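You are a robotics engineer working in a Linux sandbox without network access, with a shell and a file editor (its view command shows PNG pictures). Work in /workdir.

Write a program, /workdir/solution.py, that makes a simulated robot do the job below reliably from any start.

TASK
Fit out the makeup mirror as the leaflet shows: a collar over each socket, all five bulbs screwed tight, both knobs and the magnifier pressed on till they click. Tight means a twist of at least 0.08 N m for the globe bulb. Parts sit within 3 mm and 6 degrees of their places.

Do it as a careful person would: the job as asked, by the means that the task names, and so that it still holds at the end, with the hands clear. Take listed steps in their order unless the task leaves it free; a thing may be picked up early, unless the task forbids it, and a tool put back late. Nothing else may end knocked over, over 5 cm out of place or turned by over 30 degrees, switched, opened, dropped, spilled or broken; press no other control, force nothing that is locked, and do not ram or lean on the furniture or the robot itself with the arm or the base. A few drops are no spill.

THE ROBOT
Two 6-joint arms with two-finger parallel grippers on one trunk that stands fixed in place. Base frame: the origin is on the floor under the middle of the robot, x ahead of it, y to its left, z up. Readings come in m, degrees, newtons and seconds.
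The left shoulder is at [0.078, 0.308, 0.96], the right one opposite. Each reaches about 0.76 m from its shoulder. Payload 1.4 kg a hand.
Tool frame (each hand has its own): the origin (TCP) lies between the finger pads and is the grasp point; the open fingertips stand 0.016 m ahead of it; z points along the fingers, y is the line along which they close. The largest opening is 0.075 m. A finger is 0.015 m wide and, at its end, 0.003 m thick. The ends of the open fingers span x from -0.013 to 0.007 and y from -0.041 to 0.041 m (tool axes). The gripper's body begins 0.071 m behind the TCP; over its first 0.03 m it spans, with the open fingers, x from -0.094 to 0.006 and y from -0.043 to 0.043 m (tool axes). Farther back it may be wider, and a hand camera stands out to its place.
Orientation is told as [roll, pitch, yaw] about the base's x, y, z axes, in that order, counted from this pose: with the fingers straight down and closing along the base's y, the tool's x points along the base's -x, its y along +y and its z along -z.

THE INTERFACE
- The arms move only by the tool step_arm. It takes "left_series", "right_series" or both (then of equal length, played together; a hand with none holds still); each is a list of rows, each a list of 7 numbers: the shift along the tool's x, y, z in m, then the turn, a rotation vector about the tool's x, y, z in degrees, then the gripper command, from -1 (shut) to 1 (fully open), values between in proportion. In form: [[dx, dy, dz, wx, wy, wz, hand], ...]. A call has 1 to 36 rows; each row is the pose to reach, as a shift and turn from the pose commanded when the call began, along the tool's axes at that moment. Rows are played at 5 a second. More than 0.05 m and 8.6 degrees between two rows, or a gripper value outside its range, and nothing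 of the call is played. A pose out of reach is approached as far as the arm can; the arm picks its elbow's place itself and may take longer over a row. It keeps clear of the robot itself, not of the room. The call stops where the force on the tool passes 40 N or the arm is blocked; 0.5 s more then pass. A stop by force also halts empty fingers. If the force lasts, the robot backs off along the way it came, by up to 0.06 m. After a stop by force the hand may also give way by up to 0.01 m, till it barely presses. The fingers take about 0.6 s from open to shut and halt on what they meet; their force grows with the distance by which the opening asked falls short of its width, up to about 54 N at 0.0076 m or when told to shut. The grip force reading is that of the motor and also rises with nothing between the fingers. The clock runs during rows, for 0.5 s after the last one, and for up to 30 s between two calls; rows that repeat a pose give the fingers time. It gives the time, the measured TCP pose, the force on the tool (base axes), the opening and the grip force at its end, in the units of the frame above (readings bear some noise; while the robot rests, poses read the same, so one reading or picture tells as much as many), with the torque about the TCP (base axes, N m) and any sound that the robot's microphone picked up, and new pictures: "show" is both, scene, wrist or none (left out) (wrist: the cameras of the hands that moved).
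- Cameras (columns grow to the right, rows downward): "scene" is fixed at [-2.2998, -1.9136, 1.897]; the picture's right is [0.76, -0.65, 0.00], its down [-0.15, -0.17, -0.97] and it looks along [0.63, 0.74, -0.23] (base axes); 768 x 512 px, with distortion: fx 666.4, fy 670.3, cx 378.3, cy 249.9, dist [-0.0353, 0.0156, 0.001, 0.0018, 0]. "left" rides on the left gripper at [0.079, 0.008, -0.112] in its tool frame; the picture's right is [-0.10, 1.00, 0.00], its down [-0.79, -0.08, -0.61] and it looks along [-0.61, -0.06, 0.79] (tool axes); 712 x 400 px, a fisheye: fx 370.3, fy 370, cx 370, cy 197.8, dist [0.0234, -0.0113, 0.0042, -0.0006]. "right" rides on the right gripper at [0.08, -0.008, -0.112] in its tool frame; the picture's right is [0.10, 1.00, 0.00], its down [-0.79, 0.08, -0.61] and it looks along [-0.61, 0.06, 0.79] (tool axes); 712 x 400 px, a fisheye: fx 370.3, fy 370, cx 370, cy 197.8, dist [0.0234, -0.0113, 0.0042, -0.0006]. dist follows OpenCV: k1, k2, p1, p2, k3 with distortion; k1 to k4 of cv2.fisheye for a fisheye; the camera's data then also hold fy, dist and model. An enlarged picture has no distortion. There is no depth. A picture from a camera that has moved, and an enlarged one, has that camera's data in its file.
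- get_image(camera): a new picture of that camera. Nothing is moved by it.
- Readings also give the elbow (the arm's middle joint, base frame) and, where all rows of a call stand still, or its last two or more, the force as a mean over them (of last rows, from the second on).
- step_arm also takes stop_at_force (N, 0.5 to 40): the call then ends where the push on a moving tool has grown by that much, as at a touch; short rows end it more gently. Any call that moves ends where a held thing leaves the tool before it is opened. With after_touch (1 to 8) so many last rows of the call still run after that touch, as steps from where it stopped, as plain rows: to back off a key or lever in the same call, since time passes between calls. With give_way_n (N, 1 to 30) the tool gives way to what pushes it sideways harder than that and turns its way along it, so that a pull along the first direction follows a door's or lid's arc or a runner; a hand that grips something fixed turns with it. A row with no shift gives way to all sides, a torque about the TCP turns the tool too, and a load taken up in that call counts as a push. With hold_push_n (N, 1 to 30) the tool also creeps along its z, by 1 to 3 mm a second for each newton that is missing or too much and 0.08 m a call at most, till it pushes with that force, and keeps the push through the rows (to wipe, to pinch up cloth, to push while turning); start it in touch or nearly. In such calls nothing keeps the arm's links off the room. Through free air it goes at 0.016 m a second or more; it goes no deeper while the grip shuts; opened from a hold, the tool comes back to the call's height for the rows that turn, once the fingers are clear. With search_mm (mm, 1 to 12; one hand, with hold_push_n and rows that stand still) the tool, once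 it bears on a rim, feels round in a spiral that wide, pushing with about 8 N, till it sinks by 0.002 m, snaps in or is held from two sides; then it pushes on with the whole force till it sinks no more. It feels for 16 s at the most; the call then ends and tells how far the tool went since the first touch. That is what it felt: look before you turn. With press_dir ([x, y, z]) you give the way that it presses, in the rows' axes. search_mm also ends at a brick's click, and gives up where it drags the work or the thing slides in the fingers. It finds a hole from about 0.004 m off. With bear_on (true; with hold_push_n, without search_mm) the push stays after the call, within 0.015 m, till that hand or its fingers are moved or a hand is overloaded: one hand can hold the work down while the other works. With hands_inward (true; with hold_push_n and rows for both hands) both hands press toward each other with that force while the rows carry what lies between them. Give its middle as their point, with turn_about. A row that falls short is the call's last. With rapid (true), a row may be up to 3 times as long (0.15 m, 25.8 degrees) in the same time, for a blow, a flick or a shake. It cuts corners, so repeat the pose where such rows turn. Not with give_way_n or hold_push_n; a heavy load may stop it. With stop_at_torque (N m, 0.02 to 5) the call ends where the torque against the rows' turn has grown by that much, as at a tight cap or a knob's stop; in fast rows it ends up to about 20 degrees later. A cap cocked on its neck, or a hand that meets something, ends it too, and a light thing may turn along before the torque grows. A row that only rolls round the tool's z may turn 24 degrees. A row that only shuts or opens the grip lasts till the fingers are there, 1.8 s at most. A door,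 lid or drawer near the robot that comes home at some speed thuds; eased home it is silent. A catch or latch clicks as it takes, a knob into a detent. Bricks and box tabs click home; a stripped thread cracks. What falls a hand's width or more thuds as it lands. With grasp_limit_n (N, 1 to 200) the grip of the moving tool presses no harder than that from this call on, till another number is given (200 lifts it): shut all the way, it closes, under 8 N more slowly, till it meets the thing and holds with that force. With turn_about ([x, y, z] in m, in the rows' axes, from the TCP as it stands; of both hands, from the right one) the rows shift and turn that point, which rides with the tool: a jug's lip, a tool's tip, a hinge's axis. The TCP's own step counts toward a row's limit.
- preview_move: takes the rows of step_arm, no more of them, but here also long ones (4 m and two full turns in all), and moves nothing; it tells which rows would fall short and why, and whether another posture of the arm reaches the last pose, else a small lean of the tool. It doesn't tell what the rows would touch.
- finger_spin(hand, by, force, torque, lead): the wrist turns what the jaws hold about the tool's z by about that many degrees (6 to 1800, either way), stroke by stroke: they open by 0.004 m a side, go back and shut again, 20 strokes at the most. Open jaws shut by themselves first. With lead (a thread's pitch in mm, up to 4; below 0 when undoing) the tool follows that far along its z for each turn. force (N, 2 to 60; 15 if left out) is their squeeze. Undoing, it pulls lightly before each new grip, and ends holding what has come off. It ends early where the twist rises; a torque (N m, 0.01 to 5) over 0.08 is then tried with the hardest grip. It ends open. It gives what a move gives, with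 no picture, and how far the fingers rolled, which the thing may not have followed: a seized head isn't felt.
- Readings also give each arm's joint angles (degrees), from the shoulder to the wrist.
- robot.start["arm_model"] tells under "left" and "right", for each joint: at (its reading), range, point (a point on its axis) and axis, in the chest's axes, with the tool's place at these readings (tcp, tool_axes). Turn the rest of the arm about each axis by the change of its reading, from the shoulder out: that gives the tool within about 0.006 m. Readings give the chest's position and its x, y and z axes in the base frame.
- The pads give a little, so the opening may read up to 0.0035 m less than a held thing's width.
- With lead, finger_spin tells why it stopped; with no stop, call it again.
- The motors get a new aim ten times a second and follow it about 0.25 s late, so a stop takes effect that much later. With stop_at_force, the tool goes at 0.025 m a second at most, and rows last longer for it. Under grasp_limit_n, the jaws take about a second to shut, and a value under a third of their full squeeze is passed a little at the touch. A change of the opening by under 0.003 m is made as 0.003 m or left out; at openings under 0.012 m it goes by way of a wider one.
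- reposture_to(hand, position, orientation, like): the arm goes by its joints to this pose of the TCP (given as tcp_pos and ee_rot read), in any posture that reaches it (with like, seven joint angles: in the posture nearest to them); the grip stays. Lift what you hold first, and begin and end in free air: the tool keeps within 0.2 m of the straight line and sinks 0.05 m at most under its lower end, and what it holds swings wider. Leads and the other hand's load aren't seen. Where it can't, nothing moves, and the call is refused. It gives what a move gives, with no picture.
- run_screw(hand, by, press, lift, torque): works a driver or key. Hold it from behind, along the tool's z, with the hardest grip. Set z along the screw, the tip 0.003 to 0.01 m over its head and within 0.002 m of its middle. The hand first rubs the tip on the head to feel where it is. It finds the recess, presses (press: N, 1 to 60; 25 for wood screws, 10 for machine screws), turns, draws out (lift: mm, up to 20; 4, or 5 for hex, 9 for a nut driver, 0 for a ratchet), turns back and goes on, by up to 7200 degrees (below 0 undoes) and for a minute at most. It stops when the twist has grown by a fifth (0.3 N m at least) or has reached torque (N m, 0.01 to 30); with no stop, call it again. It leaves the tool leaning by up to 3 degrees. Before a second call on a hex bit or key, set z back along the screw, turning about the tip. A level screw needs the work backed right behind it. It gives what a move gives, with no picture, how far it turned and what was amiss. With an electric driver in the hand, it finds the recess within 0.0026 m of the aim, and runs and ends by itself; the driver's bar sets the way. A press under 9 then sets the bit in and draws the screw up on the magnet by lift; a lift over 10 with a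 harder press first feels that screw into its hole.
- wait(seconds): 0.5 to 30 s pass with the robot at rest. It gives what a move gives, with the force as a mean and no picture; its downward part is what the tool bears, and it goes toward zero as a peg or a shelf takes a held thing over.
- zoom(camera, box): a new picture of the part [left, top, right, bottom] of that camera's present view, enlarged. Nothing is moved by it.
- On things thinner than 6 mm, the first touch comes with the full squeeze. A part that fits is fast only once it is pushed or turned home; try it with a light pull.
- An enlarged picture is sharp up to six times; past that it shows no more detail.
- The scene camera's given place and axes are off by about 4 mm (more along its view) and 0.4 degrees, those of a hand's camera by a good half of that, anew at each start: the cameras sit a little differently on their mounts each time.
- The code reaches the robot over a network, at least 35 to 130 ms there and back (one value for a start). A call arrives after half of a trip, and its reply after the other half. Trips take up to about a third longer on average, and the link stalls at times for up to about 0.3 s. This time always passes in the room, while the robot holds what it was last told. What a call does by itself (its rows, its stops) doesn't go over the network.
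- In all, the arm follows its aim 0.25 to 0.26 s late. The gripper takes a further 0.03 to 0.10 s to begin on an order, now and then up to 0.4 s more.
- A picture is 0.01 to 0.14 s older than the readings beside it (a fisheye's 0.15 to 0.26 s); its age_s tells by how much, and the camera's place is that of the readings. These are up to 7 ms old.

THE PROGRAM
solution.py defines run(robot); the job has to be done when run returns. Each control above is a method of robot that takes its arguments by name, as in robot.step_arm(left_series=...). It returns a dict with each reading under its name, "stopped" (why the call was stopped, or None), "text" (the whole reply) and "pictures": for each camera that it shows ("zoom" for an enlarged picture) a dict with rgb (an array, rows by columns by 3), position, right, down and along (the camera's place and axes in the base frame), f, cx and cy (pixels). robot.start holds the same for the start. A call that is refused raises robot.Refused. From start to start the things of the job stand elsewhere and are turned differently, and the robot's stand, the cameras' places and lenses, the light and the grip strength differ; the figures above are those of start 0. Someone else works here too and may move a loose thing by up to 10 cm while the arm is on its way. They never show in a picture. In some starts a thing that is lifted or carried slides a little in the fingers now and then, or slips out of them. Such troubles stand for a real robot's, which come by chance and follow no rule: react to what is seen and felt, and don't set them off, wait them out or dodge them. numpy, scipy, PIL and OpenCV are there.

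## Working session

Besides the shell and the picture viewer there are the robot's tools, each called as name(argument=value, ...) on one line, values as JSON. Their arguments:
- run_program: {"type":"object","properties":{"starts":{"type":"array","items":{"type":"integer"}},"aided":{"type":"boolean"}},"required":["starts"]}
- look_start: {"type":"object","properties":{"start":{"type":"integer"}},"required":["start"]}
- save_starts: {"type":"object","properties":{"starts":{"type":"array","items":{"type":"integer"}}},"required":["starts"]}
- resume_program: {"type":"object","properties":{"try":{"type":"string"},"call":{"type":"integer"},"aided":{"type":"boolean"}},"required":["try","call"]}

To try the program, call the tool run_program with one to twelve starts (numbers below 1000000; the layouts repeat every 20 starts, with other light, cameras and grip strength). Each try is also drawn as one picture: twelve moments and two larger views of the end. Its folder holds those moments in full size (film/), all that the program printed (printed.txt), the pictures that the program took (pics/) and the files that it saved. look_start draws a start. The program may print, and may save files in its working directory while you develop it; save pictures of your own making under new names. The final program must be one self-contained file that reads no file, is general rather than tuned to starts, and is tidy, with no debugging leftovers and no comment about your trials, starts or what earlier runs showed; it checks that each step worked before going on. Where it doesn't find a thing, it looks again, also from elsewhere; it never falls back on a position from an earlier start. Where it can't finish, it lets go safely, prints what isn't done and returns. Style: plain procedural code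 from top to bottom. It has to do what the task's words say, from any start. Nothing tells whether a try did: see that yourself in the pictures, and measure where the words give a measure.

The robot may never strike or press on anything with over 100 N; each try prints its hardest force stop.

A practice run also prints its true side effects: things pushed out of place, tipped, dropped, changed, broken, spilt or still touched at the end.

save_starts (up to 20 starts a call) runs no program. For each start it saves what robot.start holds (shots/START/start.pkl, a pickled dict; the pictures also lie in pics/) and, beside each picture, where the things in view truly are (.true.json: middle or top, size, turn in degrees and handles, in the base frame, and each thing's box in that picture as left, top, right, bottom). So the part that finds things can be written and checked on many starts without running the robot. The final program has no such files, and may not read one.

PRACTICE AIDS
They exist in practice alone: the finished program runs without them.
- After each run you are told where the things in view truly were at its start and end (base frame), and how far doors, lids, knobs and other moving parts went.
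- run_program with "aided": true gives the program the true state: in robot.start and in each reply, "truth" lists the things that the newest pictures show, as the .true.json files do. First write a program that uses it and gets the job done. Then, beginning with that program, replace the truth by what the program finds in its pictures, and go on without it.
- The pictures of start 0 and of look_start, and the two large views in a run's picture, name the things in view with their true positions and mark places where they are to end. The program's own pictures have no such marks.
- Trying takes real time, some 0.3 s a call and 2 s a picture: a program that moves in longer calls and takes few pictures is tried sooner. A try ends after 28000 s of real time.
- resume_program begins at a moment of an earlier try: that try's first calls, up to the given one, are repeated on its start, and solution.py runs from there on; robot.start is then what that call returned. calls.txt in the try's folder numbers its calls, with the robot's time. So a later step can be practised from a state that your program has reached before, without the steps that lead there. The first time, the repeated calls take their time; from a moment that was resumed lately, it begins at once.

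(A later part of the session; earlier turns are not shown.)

```bash
cd /workdir; ls; ls dev dev/src runs; cat dev/build.sh; cat dev/src/00_head.py dev/src/10_arm.py
```

```text
__pycache__
dev
pics
runs
shots
solution.py
start0
dev:
ba.pkl
base.py
build.sh
cam.py
empty.py
geo.py
kin.py
lib.py
m_drag.py
mont.py
src
t1.py
t2.py
t3.py
t4.py
t5.py
t6.py
t7.py
t8.py
t9.py

dev/src:
00_head.py
10_arm.py
20_see.py
30_frame.py
40_start.py
90_dbg.py

runs:
002_start1
003_start0
004_start0
005_start1
006_start1
007_start1
008_start0
008_start3
008_start4
009_start0
010_start0
011_start1
#!/bin/bash
# usage: build.sh mainfile
cd /workdir; cat dev/src/[0-8]*.py dev/src/90_dbg.py dev/$1 > solution.py; cat dev/src/[0-8]*.py dev/src/90_dbg.py > dev/lib.py; python3 -m py_compile solution.py
"""Fit out the makeup mirror in the leaflet's order: magnifier, knobs, collars, bulbs.

The arms are soft and their readings are off, so every fine move is checked with a hand camera:
outlines of the known shapes are fitted to the picture, and a Kalman filter keeps the arms' pose
errors and the frame's place. The far sockets are out of reach, so the frame is drawn nearer for
the work and pushed back at the end. Lengths are in metres, in the base frame.
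"""
import cv2
import numpy as np
from scipy.ndimage import map_coordinates
from scipy.spatial.transform import Rotation

MM = 0.001
DEG = np.pi / 180
UP = np.array([0.0, 0.0, 1.0])
HANDS = ('left', 'right')
SIDE = {'left': 1, 'right': -1}

# The robot.
JOINTS = [0, 1, 3, 4, 5, 6]
STIFFNESS = np.array([80.0, 80.0, 80.0, 10.0, 10.0, 10.0])
FINGERS_DOWN = np.diag([-1.0, 1.0, -1.0])
FULL_OPENING = 0.075

# The frame in its own axes: origin under its middle, x towards the single far socket.
MAT_TOP = 0.748
SLAB_HALF = np.array([0.145, 0.125])
SLAB_TOP = 0.026
SLAB_BEVEL = 0.0065
SOCKET_TOP = 0.042
SOCKETS = {'near left': (-0.060, 0.098), 'far left': (0.050, 0.098), 'top': (0.117, 0.0),
           'far right': (0.050, -0.098), 'near right': (-0.060, -0.098)}
SHAFTS = {'left shaft': (-0.120, 0.040), 'right shaft': (-0.120, -0.040)}
SEATS = {**SOCKETS, **SHAFTS, 'ring': (-0.052, -0.030)}
RING_TOP = 0.0328

# Round shapes as (radius, height) corners of their convex profiles, from the foot up.
GLOBE_RADIUS = 0.021
GLOBE_HEIGHT = 0.039
PROFILES = {
    'socket': MM * np.array([(11, 0), (11, 15), (10, 16)]),
    'collar': MM * np.array([(18, 0), (19, 1), (19, 14), (18, 15)]),
    'magnifier': MM * np.array([(24, 0), (25, 1), (25, 15.5), (24.5, 16.5), (23.5, 17)]),
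    'knob': MM * np.array([(11.5, 0), (12, 0.5), (12, 15.5), (11.3, 17.3), (9.5, 18)]),
    'bulb': np.array([(GLOBE_RADIUS * np.cos(a), GLOBE_HEIGHT + GLOBE_RADIUS * np.sin(a))
                      for a in np.linspace(-85, 85, 24) * DEG]),
}

# Mixes of red, green and blue in which a thing stands out from what lies round it.
DARK = np.array([-1.0, -1.0, -1.0]) / 3
PALE = np.array([0.5, 0.0, 0.5])
BRASS = np.array([1.0, 0.0, -1.0])
PINK = np.array([1.0, -1.0, 0.0])
TINTS = {'socket': DARK, 'collar': BRASS, 'magnifier': PINK, 'knob': DARK, 'bulb': PALE}

state = {}


class GiveUp(Exception):
    """A step that could not be done."""


# ---------------------------------------------------------------- geometry

def turn(vector):
    return cv2.Rodrigues(np.asarray(vector, float))[0]


def turn_vector(matrix):
    return Rotation.from_matrix(matrix).as_rotvec()


def unit(vector):
    return vector / np.linalg.norm(vector, axis=-1, keepdims=True)


def flat(vector):
    return np.array([vector[0], vector[1], 0.0])


def circle(radius, height, angles):
    return np.stack([radius * np.cos(angles), radius * np.sin(angles), np.full(len(angles), height)], 1)


def placed(pose, points):
    """Points given in the axes of a pose (position, rotation matrix)."""
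    return np.asarray(points) @ pose[1].T + pose[0]


def compose(outer, inner):
    return placed(outer, inner[0]), outer[1] @ inner[1]


def inverse(pose):
    return -pose[1].T @ pose[0], pose[1].T


def shifted(pose, vector):
    return pose[0] + vector, pose[1]


def twisted(pose, twist, pivot):
    """The pose turned about the pivot by twist[3:] and shifted by twist[:3]."""
    rotation = turn(twist[3:])
    return pivot + rotation @ (pose[0] - pivot) + twist[:3], rotation @ pose[1]


# ---------------------------------------------------------------- the arms

def forward(hand, angles):
    """The tool's pose as it would be read at these joint angles, and its Jacobian."""
    model = state['robot'].start['arm_model'][hand]
    pose = (np.array(state['robot'].start['chest position']), np.eye(3))
    points, axes = [], []
    for joint, angle in zip(JOINTS, angles):
        point, axis = np.array(model['point'][joint]), unit(np.array(model['axis'][joint]))
        points.append(placed(pose, point))
        axes.append(pose[1] @ axis)
        rotation = turn(axis * (angle - model['at'][joint] * DEG))
        pose = compose(pose, (point - rotation @ point, rotation))
    tool_axes = Rotation.from_matrix(np.array(model['tool_axes']).T).as_matrix()
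    tool = compose(pose, (np.array(model['tcp']), tool_axes))
    return tool, np.vstack([np.cross(axes, tool[0] - np.array(points)).T, np.array(axes).T])


def arm_base(hand):
    start = state['robot'].start
    return flat(np.add(start['chest position'], start['arm_model'][hand]['point'][0]))


def bearing(hand, position):
    away = flat(position) - arm_base(hand)
    return np.arctan2(away[1], away[0])


def solve_arm(hand, pose):
    """Joint angles for a pose as read, and whether the arm takes it with room to spare."""
    angles = np.array([-SIDE[hand] * bearing(hand, pose[0]), 45 * DEG, 70 * DEG, 45 * DEG, 90 * DEG, 0.0])
    for _ in range(25):
        reached, jacobian = forward(hand, angles)
        miss = np.r_[pose[0] - reached[0], turn_vector(pose[1] @ reached[1].T)]
        if np.abs(miss).max() < 1e-5:
            break
        step = np.linalg.solve(jacobian.T @ jacobian + 1e-5 * np.eye(6), jacobian.T @ miss)
        angles = angles + step * min(1.0, 0.4 / np.abs(step).max())
        angles[2] = max(angles[2], 16 * DEG)
    low, high = np.array(state['robot'].start['arm_model'][hand]['range'])[JOINTS].T * DEG
    inside = (angles > low + 3 * DEG).all() and (angles < high - 3 * DEG).all()
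    return angles, bool(inside and angles[2] > 30 * DEG and np.abs(miss).max() < 1e-3)


def reading(hand, name):
    return np.array(state['readings'][f'{hand}_{name}'], float)


def read_pose(hand):
    rotation = Rotation.from_euler('xyz', reading(hand, 'ee_rot'), degrees=True).as_matrix()
    return reading(hand, 'tcp_pos'), rotation @ FINGERS_DOWN


def error_model(hand, pose):
    """How the filter's state moves the true tool away from a pose as read (a twist about the TCP).

    Each arm has 15 entries: joint offsets, a shift and a turn at the tool, and a shift of its base.
    """
    jacobian = forward(hand, solve_arm(hand, pose)[0])[1]
    matrix = np.zeros((6, 33))
    first = 15 * HANDS.index(hand)
    matrix[:, first:first + 15] = np.hstack([jacobian, np.kron(np.eye(2), pose[1]), np.eye(6, 3)])
    return matrix


def as_true(hand, pose):
    return twisted(pose, error_model(hand, pose) @ state['mean'], pose[0])


def as_read(hand, pose):
    guess = pose
    for _ in range(2):
        error = error_model(hand, guess) @ state['mean']
        guess = twisted(pose, -error, pose[0])
    return guess


def tool_pose(hand):
    """Where the tool truly is: the readings, corrected by the filter and by the latest picture."""
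    pose = as_true(hand, read_pose(hand))
    return twisted(pose, state['seen offset'][hand], pose[0])


def leaning(hand, position, lean, swing=0.0):
    """A tool pose whose fingers lean away from the arm's base, swung about the vertical."""
    return np.array(position, float), turn(UP * (bearing(hand, position) + swing)) @ turn([0, -lean, 0]) @ FINGERS_DOWN


def reachable(hand, pose):
    return solve_arm(hand, as_read(hand, pose))[1]


def loaded(hand, pose, force, point=None):
    """The command under which the springy arm, held at this pose, bears on a point with a force."""
    angles = solve_arm(hand, pose)[0]
    unloaded, jacobian = forward(hand, angles)
    lever = np.zeros(3) if point is None else point - pose[0]
    bent = forward(hand, angles + jacobian.T @ np.r_[force, np.cross(lever, force)] / STIFFNESS)[0]
    return pose[0] + bent[0] - unloaded[0], bent[1] @ unloaded[1].T @ pose[1]


def call(control, **arguments):
    reply = getattr(state['robot'], control)(**arguments)
    state['readings'].update(reply)
    return reply


def play(paths, pace=0.03, rest=1, **options):
    """Command each hand along its list of poses, at most `pace` a row, then let the arms settle."""
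    rows = {hand: [] for hand in paths}
    last = dict(state['command'])
    for goals in zip(*paths.values()):
        steps = {hand: np.r_[goal[0] - last[hand][0], turn_vector(goal[1] @ last[hand][1].T)]
                 for hand, goal in zip(paths, goals)}
        count = int(max(max(np.linalg.norm(s[:3]) / pace, np.linalg.norm(s[3:]) / (7 * DEG)) for s in steps.values())) + 1
        for hand, goal in zip(paths, goals):
            rows[hand] += [twisted(last[hand], steps[hand] * (i + 1) / count, last[hand][0]) for i in range(count)]
            last[hand] = goal
    for hand in paths:
        rows[hand] += rows[hand][-1:] * rest
    texts = []
    for first in range(0, len(rows[next(iter(paths))]), 36):
        series = {}
        for hand in paths:
            part = [compose(inverse(state['command'][hand]), pose) for pose in rows[hand][first:first + 36]]
            series[hand + '_series'] = [[*p.tolist(), *(turn_vector(r) / DEG).tolist(), state['jaws'][hand]] for p, r in part]
            state['command'][hand] = rows[hand][first:first + 36][-1]
        reply = call('step_arm', **series, **options)
        texts.append(reply['text'])
        trace(reply, paths)  #dbg
        if reply['stopped'] or 'out of reach' in reply['text']:
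            for hand in paths:
                state['command'][hand] = read_pose(hand)
            break
    return '\n'.join(texts)


def set_jaws(openings, squeeze=200):
    """Open each hand's jaws to a width; a width of zero shuts them with the given squeeze."""
    for hand, opening in openings.items():
        state['jaws'][hand] = float(min(1.0, 2 * opening / FULL_OPENING - 1))
    return play({hand: [state['command'][hand]] for hand in openings}, rest=3, grasp_limit_n=squeeze)


def travel(hand, goal, height):
    """Go to a true pose: up to the given height, across and down."""
    start, end = state['command'][hand], as_read(hand, goal)
    lift = height + end[0][2] - goal[0][2]
    path = []
    if np.linalg.norm(flat(end[0] - start[0])) > 0.02:
        path = [shifted(pose, UP * (lift - pose[0][2])) for pose in (start, end) if pose[0][2] < lift - 0.003]
    state['seen offset'][hand] = np.zeros(6)
    return play({hand: path + [end]})


def park(hand):
    position = arm_base(hand) + [0.27, 0.06 * SIDE[hand], MAT_TOP + 0.2]
    travel(hand, leaning(hand, position, 15 * DEG), MAT_TOP + 0.14)
```

```bash
cd /workdir; cat dev/src/20_see.py dev/src/30_frame.py
```

```text
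# ---------------------------------------------------------------- pictures

def project(view, points):
    """Pixel places of points in the base frame."""
    picture, (position, axes) = view['picture'], view['camera']
    x, y, z = np.moveaxis((np.asarray(points) - position) @ axes, -1, 0)
    if picture.get('model') == 'fisheye':
        radius = np.hypot(x, y) + 1e-12
        angle = np.arctan2(radius, z)
        scale = angle * np.polyval([*picture['dist'][::-1], 1.0], np.minimum(angle, 1.4) ** 2) / radius
    else:
        scale = 1 / np.maximum(z, 1e-3)
    return np.stack([picture['cx'] + picture['f'] * scale * x,
                     picture['cy'] + picture.get('fy', picture['f']) * scale * y], -1)


def sample(image, pixels, order=1, outside=0.0):
    return map_coordinates(image, [pixels[..., 1], pixels[..., 0]], order=order, cval=outside)


def paint_hull(mask, view, points):
    hull = cv2.convexHull(np.clip(project(view, points), -4000, 4000).round().astype(np.int32))
    cv2.fillConvexPoly(mask, hull, 1)


def gripper_mask(view):
    """The pixels that the fingers and the gripper's body may cover."""
    mask = np.zeros(view['image'].shape[:2], np.uint8)
    half = float(reading(view['hand'], 'width')) / 2
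    finger = MM * np.array([(-8, -3, 19), (9, -3, 19), (-8, 6, 19), (9, 6, 19), (9, -3, -75), (-94, -3, -71),
                            (-94, 6, -71), (9, 25, -75), (-50, 25, -71), (12, 13, -20)])
    body = MM * np.array([(x, y, z) for x in (-94, 9) for y in (-55, 55) for z in (-85, -64)])
    for corners in (finger + [0, half, 0], (finger + [0, half, 0]) * [1, -1, 1], body):
        edges = corners[:, None, None] + np.linspace(0, 1, 5)[:, None] * (corners[None] - corners[:, None])[:, :, None]
        paint_hull(mask, view, placed(view['tool'], edges.reshape(-1, 3)))
    return mask


def take_view(hand, box=None):
    """A picture of a hand's camera, or an enlarged part of it, with the best known camera pose."""
    if box is None:
        picture = call('get_image', camera=hand)['pictures'][hand]
    else:
        picture = call('zoom', camera=hand, box=box)['pictures']['zoom']
    axes = Rotation.from_matrix(np.array([picture['right'], picture['down'], picture['along']]).T).as_matrix()
    mount = compose(inverse(read_pose(hand)), (np.array(picture['position']), axes))
    tool = tool_pose(hand)
    image = cv2.GaussianBlur(picture['rgb'].astype(np.float32), (0, 0), 0.7 if box is None else 1.2)
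    view = {'hand': hand, 'picture': picture, 'image': image * state['balance'][hand], 'mount': mount,
            'tool': tool, 'camera': compose(tool, mount), 'scale': picture['f'] / 370}
    view['gripper'] = gripper_mask(view)
    keep_view(view)  #dbg
    return view


def take_close_view(hand, point, radius):
    """An enlarged picture of a ball of this radius round a point."""
    wide = state['wide view'][hand]
    wide = dict(wide, camera=compose(tool_pose(hand), wide['mount']))
    half = min(wide['picture']['f'] * radius / np.linalg.norm(point - wide['camera'][0]), 190)
    middle = np.clip(project(wide, point), half, np.array(wide['image'].shape[1::-1]) - half)
    return take_view(hand, [int(v) for v in (*(middle - half), *(middle + half))])


# ---------------------------------------------------------------- fitting shapes to a picture

def solid(profile, grown=0.0):
    angles = np.linspace(0, 2 * np.pi, 64, endpoint=False)
    middle = profile[:, 1].mean()
    return np.vstack([circle(r + grown, z + grown * np.sign(z - middle), angles) for r, z in profile])


def silhouette(eye, profile, count):
    """Points on the outline of a round solid as seen from the eye, and the outline's directions."""
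    points = solid(profile)
    along = unit(points.mean(0) - eye)
    right = unit(np.cross(along, [0.01, 0.02, 1.0]))
    rays = points - eye
    plane = np.stack([rays @ right, rays @ np.cross(along, right)], 1) / (rays @ along)[:, None]
    order = cv2.convexHull((plane * 1e4).astype(np.float32), returnPoints=False)[:, 0]
    order = np.append(order, order[0])
    length = np.r_[0, np.cumsum(np.linalg.norm(np.diff(plane[order], axis=0), axis=1))]
    at = (np.arange(count) + 0.5) / count * length[-1]
    outline = np.stack([np.interp(at, length, points[order, k]) for k in range(3)], 1)
    return outline, unit(np.diff(points[order], axis=0))[np.searchsorted(length, at) - 1]


def edge(points, directions, tint, spread=1.0, hidden=None):
    """A piece of outline; seen from the camera the tint falls off towards the left of its direction."""
    return {'points': points, 'directions': directions, 'tint': tint, 'spread': spread, 'hidden': hidden}


def rim(radius, height, angles, tint, **options):
    """An arc that is seen from above, with the tint inside it."""
    return edge(circle(radius, height, angles), -circle(1.0, 0.0, angles + np.pi / 2), tint, **options)


def find_edge(view, pose, piece, reach):
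    """Search across a piece of outline: its points in view, their normals and the edges' pixels."""
    points = placed(pose, piece['points'])
    pixels = project(view, points)
    along = unit(project(view, points + 1e-4 * piece['directions'] @ pose[1].T) - pixels)
    normals = np.stack([along[:, 1], -along[:, 0]], 1)
    offsets = np.arange(-reach - 2, reach + 2.1, 0.5)
    lines = pixels[:, None] + offsets[:, None] * normals[:, None]
    hidden = np.zeros(view['image'].shape[:2], np.uint8) if piece['hidden'] is None else piece['hidden']
    shown = ~sample(hidden, lines, order=0, outside=1).any(1)
    values = sum(weight * sample(view['image'][..., k], lines) for k, weight in enumerate(piece['tint']) if weight)
    fall = values[:, :-4] - values[:, 4:]
    if piece.get('either way'):
        fall = np.abs(fall)
    best = np.clip((fall * (1 - 0.3 * (offsets[2:-2] / reach) ** 2)).argmax(1), 1, fall.shape[1] - 2)
    before, peak, after = (fall[np.arange(len(best)), best + k] for k in (-1, 0, 1))
    offset = offsets[best + 2] + 0.25 * np.clip((before - after) / np.minimum(before - 2 * peak + after, -1e-6), -2, 2)
    found = (peak > 5) & (np.abs(offset) < reach - 0.4)
    if piece['tint'] is DARK:
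        offset = offset + 0.35
    return {'points': piece['points'][shown], 'normals': normals[shown], 'found': found[shown],
            'pixels': (pixels + offset[:, None] * normals)[shown], 'spread': np.full(shown.sum(), piece['spread'])}


def fit(view, outline, pose, covariance, pivot, reaches):
    """Move a model, within a prior on its twist about the pivot, till its outline meets the edges.

    Returns the pose, its twist and covariance, and the numbers of edge points matched and in view.
    """
    prior = np.linalg.inv(covariance)
    twist, moved = np.zeros(6), pose
    for reach in reaches:
        pieces = [find_edge(view, moved, piece, reach) for piece in outline(view, moved)]
        seen = {key: np.concatenate([piece[key] for piece in pieces]) for key in pieces[0]}
        for _ in range(4):
            points = placed(moved, seen['points'])
            pixels = project(view, points)
            miss = ((seen['pixels'] - pixels) * seen['normals']).sum(1)
            slope = np.stack([((project(view, points + 1e-5 * axis) - pixels) * seen['normals']).sum(1) / 1e-5
                              for axis in np.eye(3)], 1)
            jacobian = np.hstack([slope, np.cross(points - pivot - twist[:3], slope)])
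            spread = seen['spread'] * max(1.0, reach / 3)
            weight = seen['found'] / spread ** 2 / (1 + (miss / (0.6 * spread)) ** 2)
            information = prior + jacobian.T @ (jacobian * weight[:, None])
            twist = twist + np.linalg.solve(information, jacobian.T @ (weight * miss) - prior @ twist)
            moved = twisted(pose, twist, pivot)
    matched = seen['found'] & (np.abs(miss) < seen['spread'] * np.sqrt(view['scale']))
    keep_fit(view, pixels, matched, miss)  #dbg
    return {'pose': moved, 'twist': twist, 'covariance': np.linalg.inv(information),
            'matched': int(matched.sum()), 'shown': len(matched)}


# ---------------------------------------------------------------- finding the frame

def frame_pose():
    x, y, yaw = state['mean'][30:]
    return np.array([x, y, MAT_TOP]), turn(UP * yaw)


def seat_point(seat, height, frame=None):
    return placed(frame or frame_pose(), [*SEATS[seat], height])


def frame_solids():
    """What stands on the frame: kind and foot point in the frame's axes."""
    solids = [('socket', [*SEATS[seat], SLAB_TOP]) for seat in SOCKETS if ('collar', seat) not in state['done']]
    solids += [(kind, [*SEATS[seat], SEATED[kind]]) for kind, seat in state['done']]
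    return [(kind, np.array(foot)) for kind, foot in solids]


def held_mask(view):
    mask = view['gripper'].copy()
    held = state['held'][view['hand']]
    if held:
        profile = np.vstack([PROFILES[held['kind']], [0.008, 0.0]])
        paint_hull(mask, view, placed(compose(view['tool'], held['pose']), solid(profile, 0.003)))
    return mask


def frame_outline(view, pose):
    """The frame's edges as this view shows them, each with a mask of what hides it."""
    eye = placed(inverse(pose), view['camera'][0])
    hidden = held_mask(view)
    pieces = []
    around = np.linspace(0, 2 * np.pi, 24, endpoint=False)
    for kind, foot in sorted(frame_solids(), key=lambda item: np.linalg.norm(item[1] + UP * PROFILES[item[0]][-1, 1] - eye)):
        if kind != 'bulb':
            points, directions = silhouette(eye - foot, PROFILES[kind], 36)
            pieces.append(edge(points + foot, directions, TINTS[kind], 1.0 if kind == 'socket' else 2.5, hidden))
        if kind == 'collar':
            top = rim(0.011, SOCKET_TOP - MM, around, -BRASS, spread=1.5, hidden=hidden)
            pieces.append(dict(top, points=top['points'] + flat(foot)))
        hidden = hidden.copy()
        paint_hull(hidden, view, placed(pose, solid(PROFILES[kind], MM) + foot))
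    if ('magnifier', 'ring') not in state['done']:
        centre = flat(SEATS['ring'])
        facing = np.arctan2(*(eye - centre)[1::-1])
        for piece in (rim(0.0287, RING_TOP, facing + np.pi + np.linspace(-1.2, 1.2, 20), DARK, hidden=hidden),
                      rim(0.0262, RING_TOP, facing + np.linspace(-0.9, 0.9, 16), -DARK, hidden=hidden)):
            pieces.append(dict(piece, points=piece['points'] + centre))
    for axis, sign in ((0, 1), (0, -1), (1, 1), (1, -1)):
        outward = sign * np.eye(3)[axis]
        along = np.cross(outward, UP)
        near = eye @ outward > SLAB_HALF[axis]
        core = outward * (SLAB_HALF[axis] - SLAB_BEVEL) + UP * (SLAB_BEVEL if near else SLAB_TOP - SLAB_BEVEL)
        line = core + SLAB_BEVEL * unit(np.cross(eye - core, along))
        points = line + np.linspace(-1, 1, 30)[:, None] * (SLAB_HALF[1 - axis] - 0.015) * along
        pieces.append(edge(points, np.tile(along, (30, 1)), PALE, 4.0 if near else 1.5, hidden))
    return pieces


def guess_frame(view, covariance):
    """A coarse search for the frame: its white top against what lies beside it and stands on it."""
    pairs = []
    for axis, sign in ((0, 1), (0, -1), (1, 1), (1, -1)):
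        outward = sign * np.eye(3)[axis]
        near = placed(inverse(frame_pose()), view['camera'][0]) @ outward > SLAB_HALF[axis]
        for share in np.linspace(-0.9, 0.9, 8):
            border = outward * SLAB_HALF[axis] + np.cross(outward, UP) * share * SLAB_HALF[1 - axis]
            pairs.append((border - 0.008 * outward + UP * SLAB_TOP, border + 0.008 * outward + UP * SLAB_TOP * (not near)))
    for kind, foot in frame_solids():
        radius = PROFILES[kind][:, 0].max()
        if kind in ('socket', 'collar', 'knob'):
            pairs += [(foot + way * (radius + 0.007), foot + way * radius / 2 + UP * 0.008)
                      for way in circle(1.0, 0.0, np.linspace(0, 2 * np.pi, 8, endpoint=False))]
    points = placed(frame_pose(), pairs) - view['tool'][0]
    whiteness = cv2.GaussianBlur(np.log(view['image'].min(2) + 10), (0, 0), 1.5)
    hidden = held_mask(view)
    random = np.random.default_rng(0)
    best = np.zeros((1, 6))
    for count, shrink in ((12000, 1.0), (3000, 0.25), (2000, 0.1), (2000, 0.04)):
        twists = best[random.integers(len(best), size=count)] + shrink * random.multivariate_normal(np.zeros(6), covariance, count)
        turned = np.einsum('nij,pkj->npki', Rotation.from_rotvec(twists[:, 3:]).as_matrix(), points, optimize=True)
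        pixels = project(view, turned + twists[:, None, None, :3] + view['tool'][0])
        values = sample(whiteness, pixels, order=0)
        contrast = np.clip(values[..., 0] - values[..., 1], -0.1, 0.5)
        score = np.where(sample(hidden, pixels, order=0, outside=1).any(2), 0.2, contrast).sum(1)
        score -= 0.1 * np.einsum('ni,ij,nj->n', twists, np.linalg.inv(covariance), twists)
        best = twists[np.argsort(-score)[:15]]
    return best[0]


def loosen_frame(shift, angle):
    """Allow for the frame having moved by about so much."""
    state['covariance'][30:, 30:] += np.diag([shift, shift, angle]) ** 2


def match_frame(view):
    """Fit the frame to a view, and correct the filter and the view's camera pose by it."""
    hand, pivot, frame = view['hand'], view['tool'][0], frame_pose()
    model = -error_model(hand, read_pose(hand))
    model[:, 30:] = np.array([[1, 0, 0, 0, 0, 0], [0, 1, 0, 0, 0, 0], [*np.cross(UP, pivot - frame[0]), 0, 0, 1]]).T
    play_noise = np.diag([1.2 * MM] * 3 + [0.2 * DEG] * 3) ** 2
    for shift, angle in ((2 * MM, 0.7 * DEG), (0.015, 5 * DEG), (0.06, 12 * DEG)):
        slack = model[:, 30:] @ np.diag([shift, shift, angle]) ** 2 @ model[:, 30:].T
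        covariance = model @ state['covariance'] @ model.T + play_noise + slack
        start = guess_frame(view, covariance) if np.trace(covariance[:3, :3]) > (6 * MM) ** 2 else np.zeros(6)
        result = fit(view, frame_outline, twisted(frame, start, pivot), covariance, pivot, (10, 6, 4, 3, 2))
        note('frame fit', hand, shift, result['matched'], result['shown'])  #dbg
        if result['matched'] > max(60, 0.55 * result['shown']):
            break
    else:
        return False
    found = result['pose']
    twist = np.r_[placed(found, placed(inverse(frame), pivot)) - pivot, turn_vector(found[1] @ frame[1].T)]
    twist -= state['seen offset'][hand]
    noise = result['covariance'] + play_noise
    if twist @ np.linalg.solve(model @ state['covariance'] @ model.T + noise, twist) > 30:
        loosen_frame(0.05, 10 * DEG)
    gain = state['covariance'] @ model.T @ np.linalg.inv(model @ state['covariance'] @ model.T + noise)
    state['mean'] = state['mean'] + gain @ twist
    state['covariance'] = state['covariance'] - gain @ model @ state['covariance']
    view['tool'] = compose(compose(frame_pose(), inverse(found)), view['tool'])
    view['camera'] = compose(view['tool'], view['mount'])
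    expected = as_true(hand, read_pose(hand))
    state['seen offset'][hand] = np.r_[view['tool'][0] - expected[0], turn_vector(view['tool'][1] @ expected[1].T)]
    note('  twist', twist[:3] / MM, twist[3:] / DEG, 'offset', state['seen offset'][hand][:3] / MM, 'frame', state['mean'][30:32], state['mean'][32] / DEG)  #dbg
    return True


def look(hand):
    """A picture of the hand's camera; where it shows the frame, the tool's true pose is taken from it."""
    view = state['wide view'][hand] = take_view(hand)
    view['located'] = match_frame(view)
    return view
```

```bash
cd /workdir; cat dev/src/40_start.py dev/src/90_dbg.py dev/m_drag.py; cat dev/t9.py; cat dev/mont.py
```

```text
SEATED = {'magnifier': 0.027, 'knob': 0.027, 'collar': SLAB_TOP, 'bulb': 0.030}


def begin(robot):
    arm_errors = np.r_[np.array([0.7, 0.7, 0.7, 2.5, 2.0, 2.5]) * DEG, [2.5 * MM] * 3, [0.4 * DEG] * 3, [8 * MM] * 3]
    state.clear()
    state.update({'robot': robot, 'readings': dict(robot.start), 'done': [], 'wide view': {},
                  'jaws': {hand: 1.0 for hand in HANDS}, 'held': {hand: None for hand in HANDS},
                  'balance': {hand: np.ones(3, np.float32) for hand in HANDS},
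                  'seen offset': {hand: np.zeros(6) for hand in HANDS},
                  'mean': np.r_[np.zeros(30), 0.64, 0.0, 0.0],
                  'covariance': np.diag(np.r_[arm_errors, arm_errors, 0.03, 0.03, 5 * DEG]) ** 2})
    state['command'] = {hand: read_pose(hand) for hand in HANDS}


import pickle, time, traceback
np.set_printoptions(precision=4, suppress=True, linewidth=220)
DBG = {'file': None, 'views': [], 'n': 0, 'calls': 0}
def fmt(a):
    if isinstance(a, np.ndarray) and a.dtype.kind == 'f':
        return '[' + ' '.join(('%.4f' if np.abs(a).max() < 1 and np.abs(a).max() > 0.3 else '%.1f' if np.abs(a).max() > 2 else '%.3f') % v for v in a.ravel()) + ']'
    if isinstance(a, (float, np.floating)): return '%.4g' % a
    return str(a)
def note(*a):
    if DBG['file'] is None: DBG['file'] = open('dbg.txt', 'w')
    print('%6.1f' % state['readings']['t'], *[fmt(x) for x in a], file=DBG['file'], flush=True)
def trace(reply, paths):
    extra = [l for l in reply['text'].split('\n') if not l.startswith(('left_', 'right_', 'chest', 't:', 'left joints', 'right joints'))]
    if extra: note('   !!', extra)
    for h in paths:
        note('      .', h[0], reading(h, 'tcp_pos'), 'err', (read_pose(h)[0] - state['command'][h][0]) / MM, 'rot', reading(h, 'ee_rot'), 'F', reading(h, 'contact_force'), 'T', reading(h, 'wrist_torque'), 'w %.1f' % (reading(h, 'width') / MM), 'g %.0f' % reading(h, 'grip_force'))
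def keep_view(view):
    DBG['n'] += 1; view['n'] = DBG['n']; view['marks'] = []
    snap = {k: v for k, v in state.items() if k not in ('robot', 'wide view', 'readings')}
    snap['readings'] = {k: v for k, v in state['readings'].items() if k not in ('pictures', 'arm_model')}
    DBG['views'].append({'n': DBG['n'], 'hand': view['hand'], 'picture': dict(view['picture'], rgb=cv2.imencode('.png', view['picture']['rgb'])[1]), 'state': pickle.dumps(snap), 'marks': view['marks']})
    note('view', DBG['n'], view['hand'], 'zoom' if view['scale'] > 1.1 else '')
def keep_fit(view, pixels, matched, miss):
    view.setdefault('marks', []).append((pixels, matched, miss))
def truth(name):
    return [t for t in state['readings'].get('truth', []) if name in t['name']]
def dump():
    pickle.dump({'start': {k: v for k, v in state['robot'].start.items() if k != 'pictures'}, 'views': DBG['views']}, open('views.pkl', 'wb'))
def run(robot):
    begin(robot)
    try:
        for hand in HANDS:
            for p, lean, swing in (([0.42, 0.10, 0.93], 20, 0), ([0.48, 0.05, 0.87], 20, -35), ([0.46, 0.08, 0.87], 15, 35)):
                travel(hand, leaning(hand, np.array(p) * [1, SIDE[hand], 1], lean * DEG, swing * DEG * SIDE[hand]), 0.87)
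                look(hand)
            park(hand)
        handles = {'left': 'near left', 'right': 'near right'}
        lean = 30 * DEG
        goal = {}
        for hand in HANDS:
            set_jaws({hand: 0.05})
            g = leaning(hand, seat_point(handles[hand], SLAB_TOP), lean)
            goal[hand] = g = shifted(g, UP * 0.003 - g[1] @ [0, 0, 0.016])
            note(hand, 'reach', reachable(hand, g), reachable(hand, shifted(g, UP * 0.03)))
            travel(hand, shifted(g, UP * 0.03), 0.86)
            v = look(hand)
            miss = g[0] + UP * 0.03 - v['tool'][0]; note('miss', miss / MM)
            play({hand: [shifted(state['command'][hand], miss - UP * 0.03)]}, pace=0.008)
            v = look(hand); note('miss', (g[0] - v['tool'][0]) / MM)
        set_jaws({h: 0 for h in HANDS}, 40)
        for k in range(4):
            f = np.array([-3.5, 0, -1])
            if k == 0: base = {h: read_pose(h) for h in HANDS}
            play({h: [loaded(h, shifted(base[h], [-0.0425 * (k + 1), 0, 0]), f, base[h][0] + [-0.0425 * (k + 1), 0, 0] + base[h][1] @ [0, 0, 0.01])] for h in HANDS}, pace=0.008)
            note([(h, (read_pose(h)[0] - base[h][0]) / MM) for h in HANDS], truth('frame'))
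            loosen_frame(0.04, 3 * DEG); look('left')
        play({h: [read_pose(h)] for h in HANDS})
        set_jaws({h: 0.05 for h in HANDS})
        play({h: [shifted(state['command'][h], UP * 0.06)] for h in HANDS})
        look('left'); look('right')
    except Exception:
        note(traceback.format_exc())
    dump()
import pickle,sys,time,os
os.chdir('/tmp')
from lib import *
import lib
from mont import mont
class Fake:
    def get_image(s,camera): return dict(s.l['r'],pictures={camera:s.l['pic']})
ims=[]
for run,st in (('008_start3',3),('008_start4',4),('008_start0',0)):
    r=Fake(); r.start=pickle.load(open(f'/workdir/shots/{st}/start.pkl','rb')); begin(r)
    for l in pickle.load(open(f'/workdir/runs/{run}/log.pkl','rb')):
        if 'model' not in l['pic']: continue
        r.l=l; state['seen offset'][l['hand']]=np.zeros(6); t=time.time(); v=look(l['hand']); note('time',time.time()-t)
import sys, cv2, numpy as np
def mont(files,out,cols=2,w=None,rot=False):
    ims=[cv2.imread(f) if isinstance(f,str) else f for f in files]
    if rot: ims=[cv2.rotate(i,cv2.ROTATE_180) for i in ims]
    if w: ims=[cv2.resize(i,(w,int(i.shape[0]*w/i.shape[1])),interpolation=cv2.INTER_AREA if w<i.shape[1] else cv2.INTER_CUBIC) for i in ims]
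    H=max(i.shape[0] for i in ims);W=max(i.shape[1] for i in ims)
    rows=(len(ims)+cols-1)//cols
    o=np.zeros((rows*H,cols*W,3),np.uint8)
    for k,i in enumerate(ims): o[k//cols*H:k//cols*H+i.shape[0],k%cols*W:k%cols*W+i.shape[1]]=i
    cv2.imwrite(out,o)
if __name__=='__main__':
    import argparse
    a=argparse.ArgumentParser();a.add_argument('files',nargs='+');a.add_argument('-o',default='/workdir/pics/m.png');a.add_argument('-c',type=int,default=2);a.add_argument('-w',type=int);a.add_argument('-r',action='store_true')
    a=a.parse_args();mont(a.files,a.o,a.c,a.w,a.r)
```

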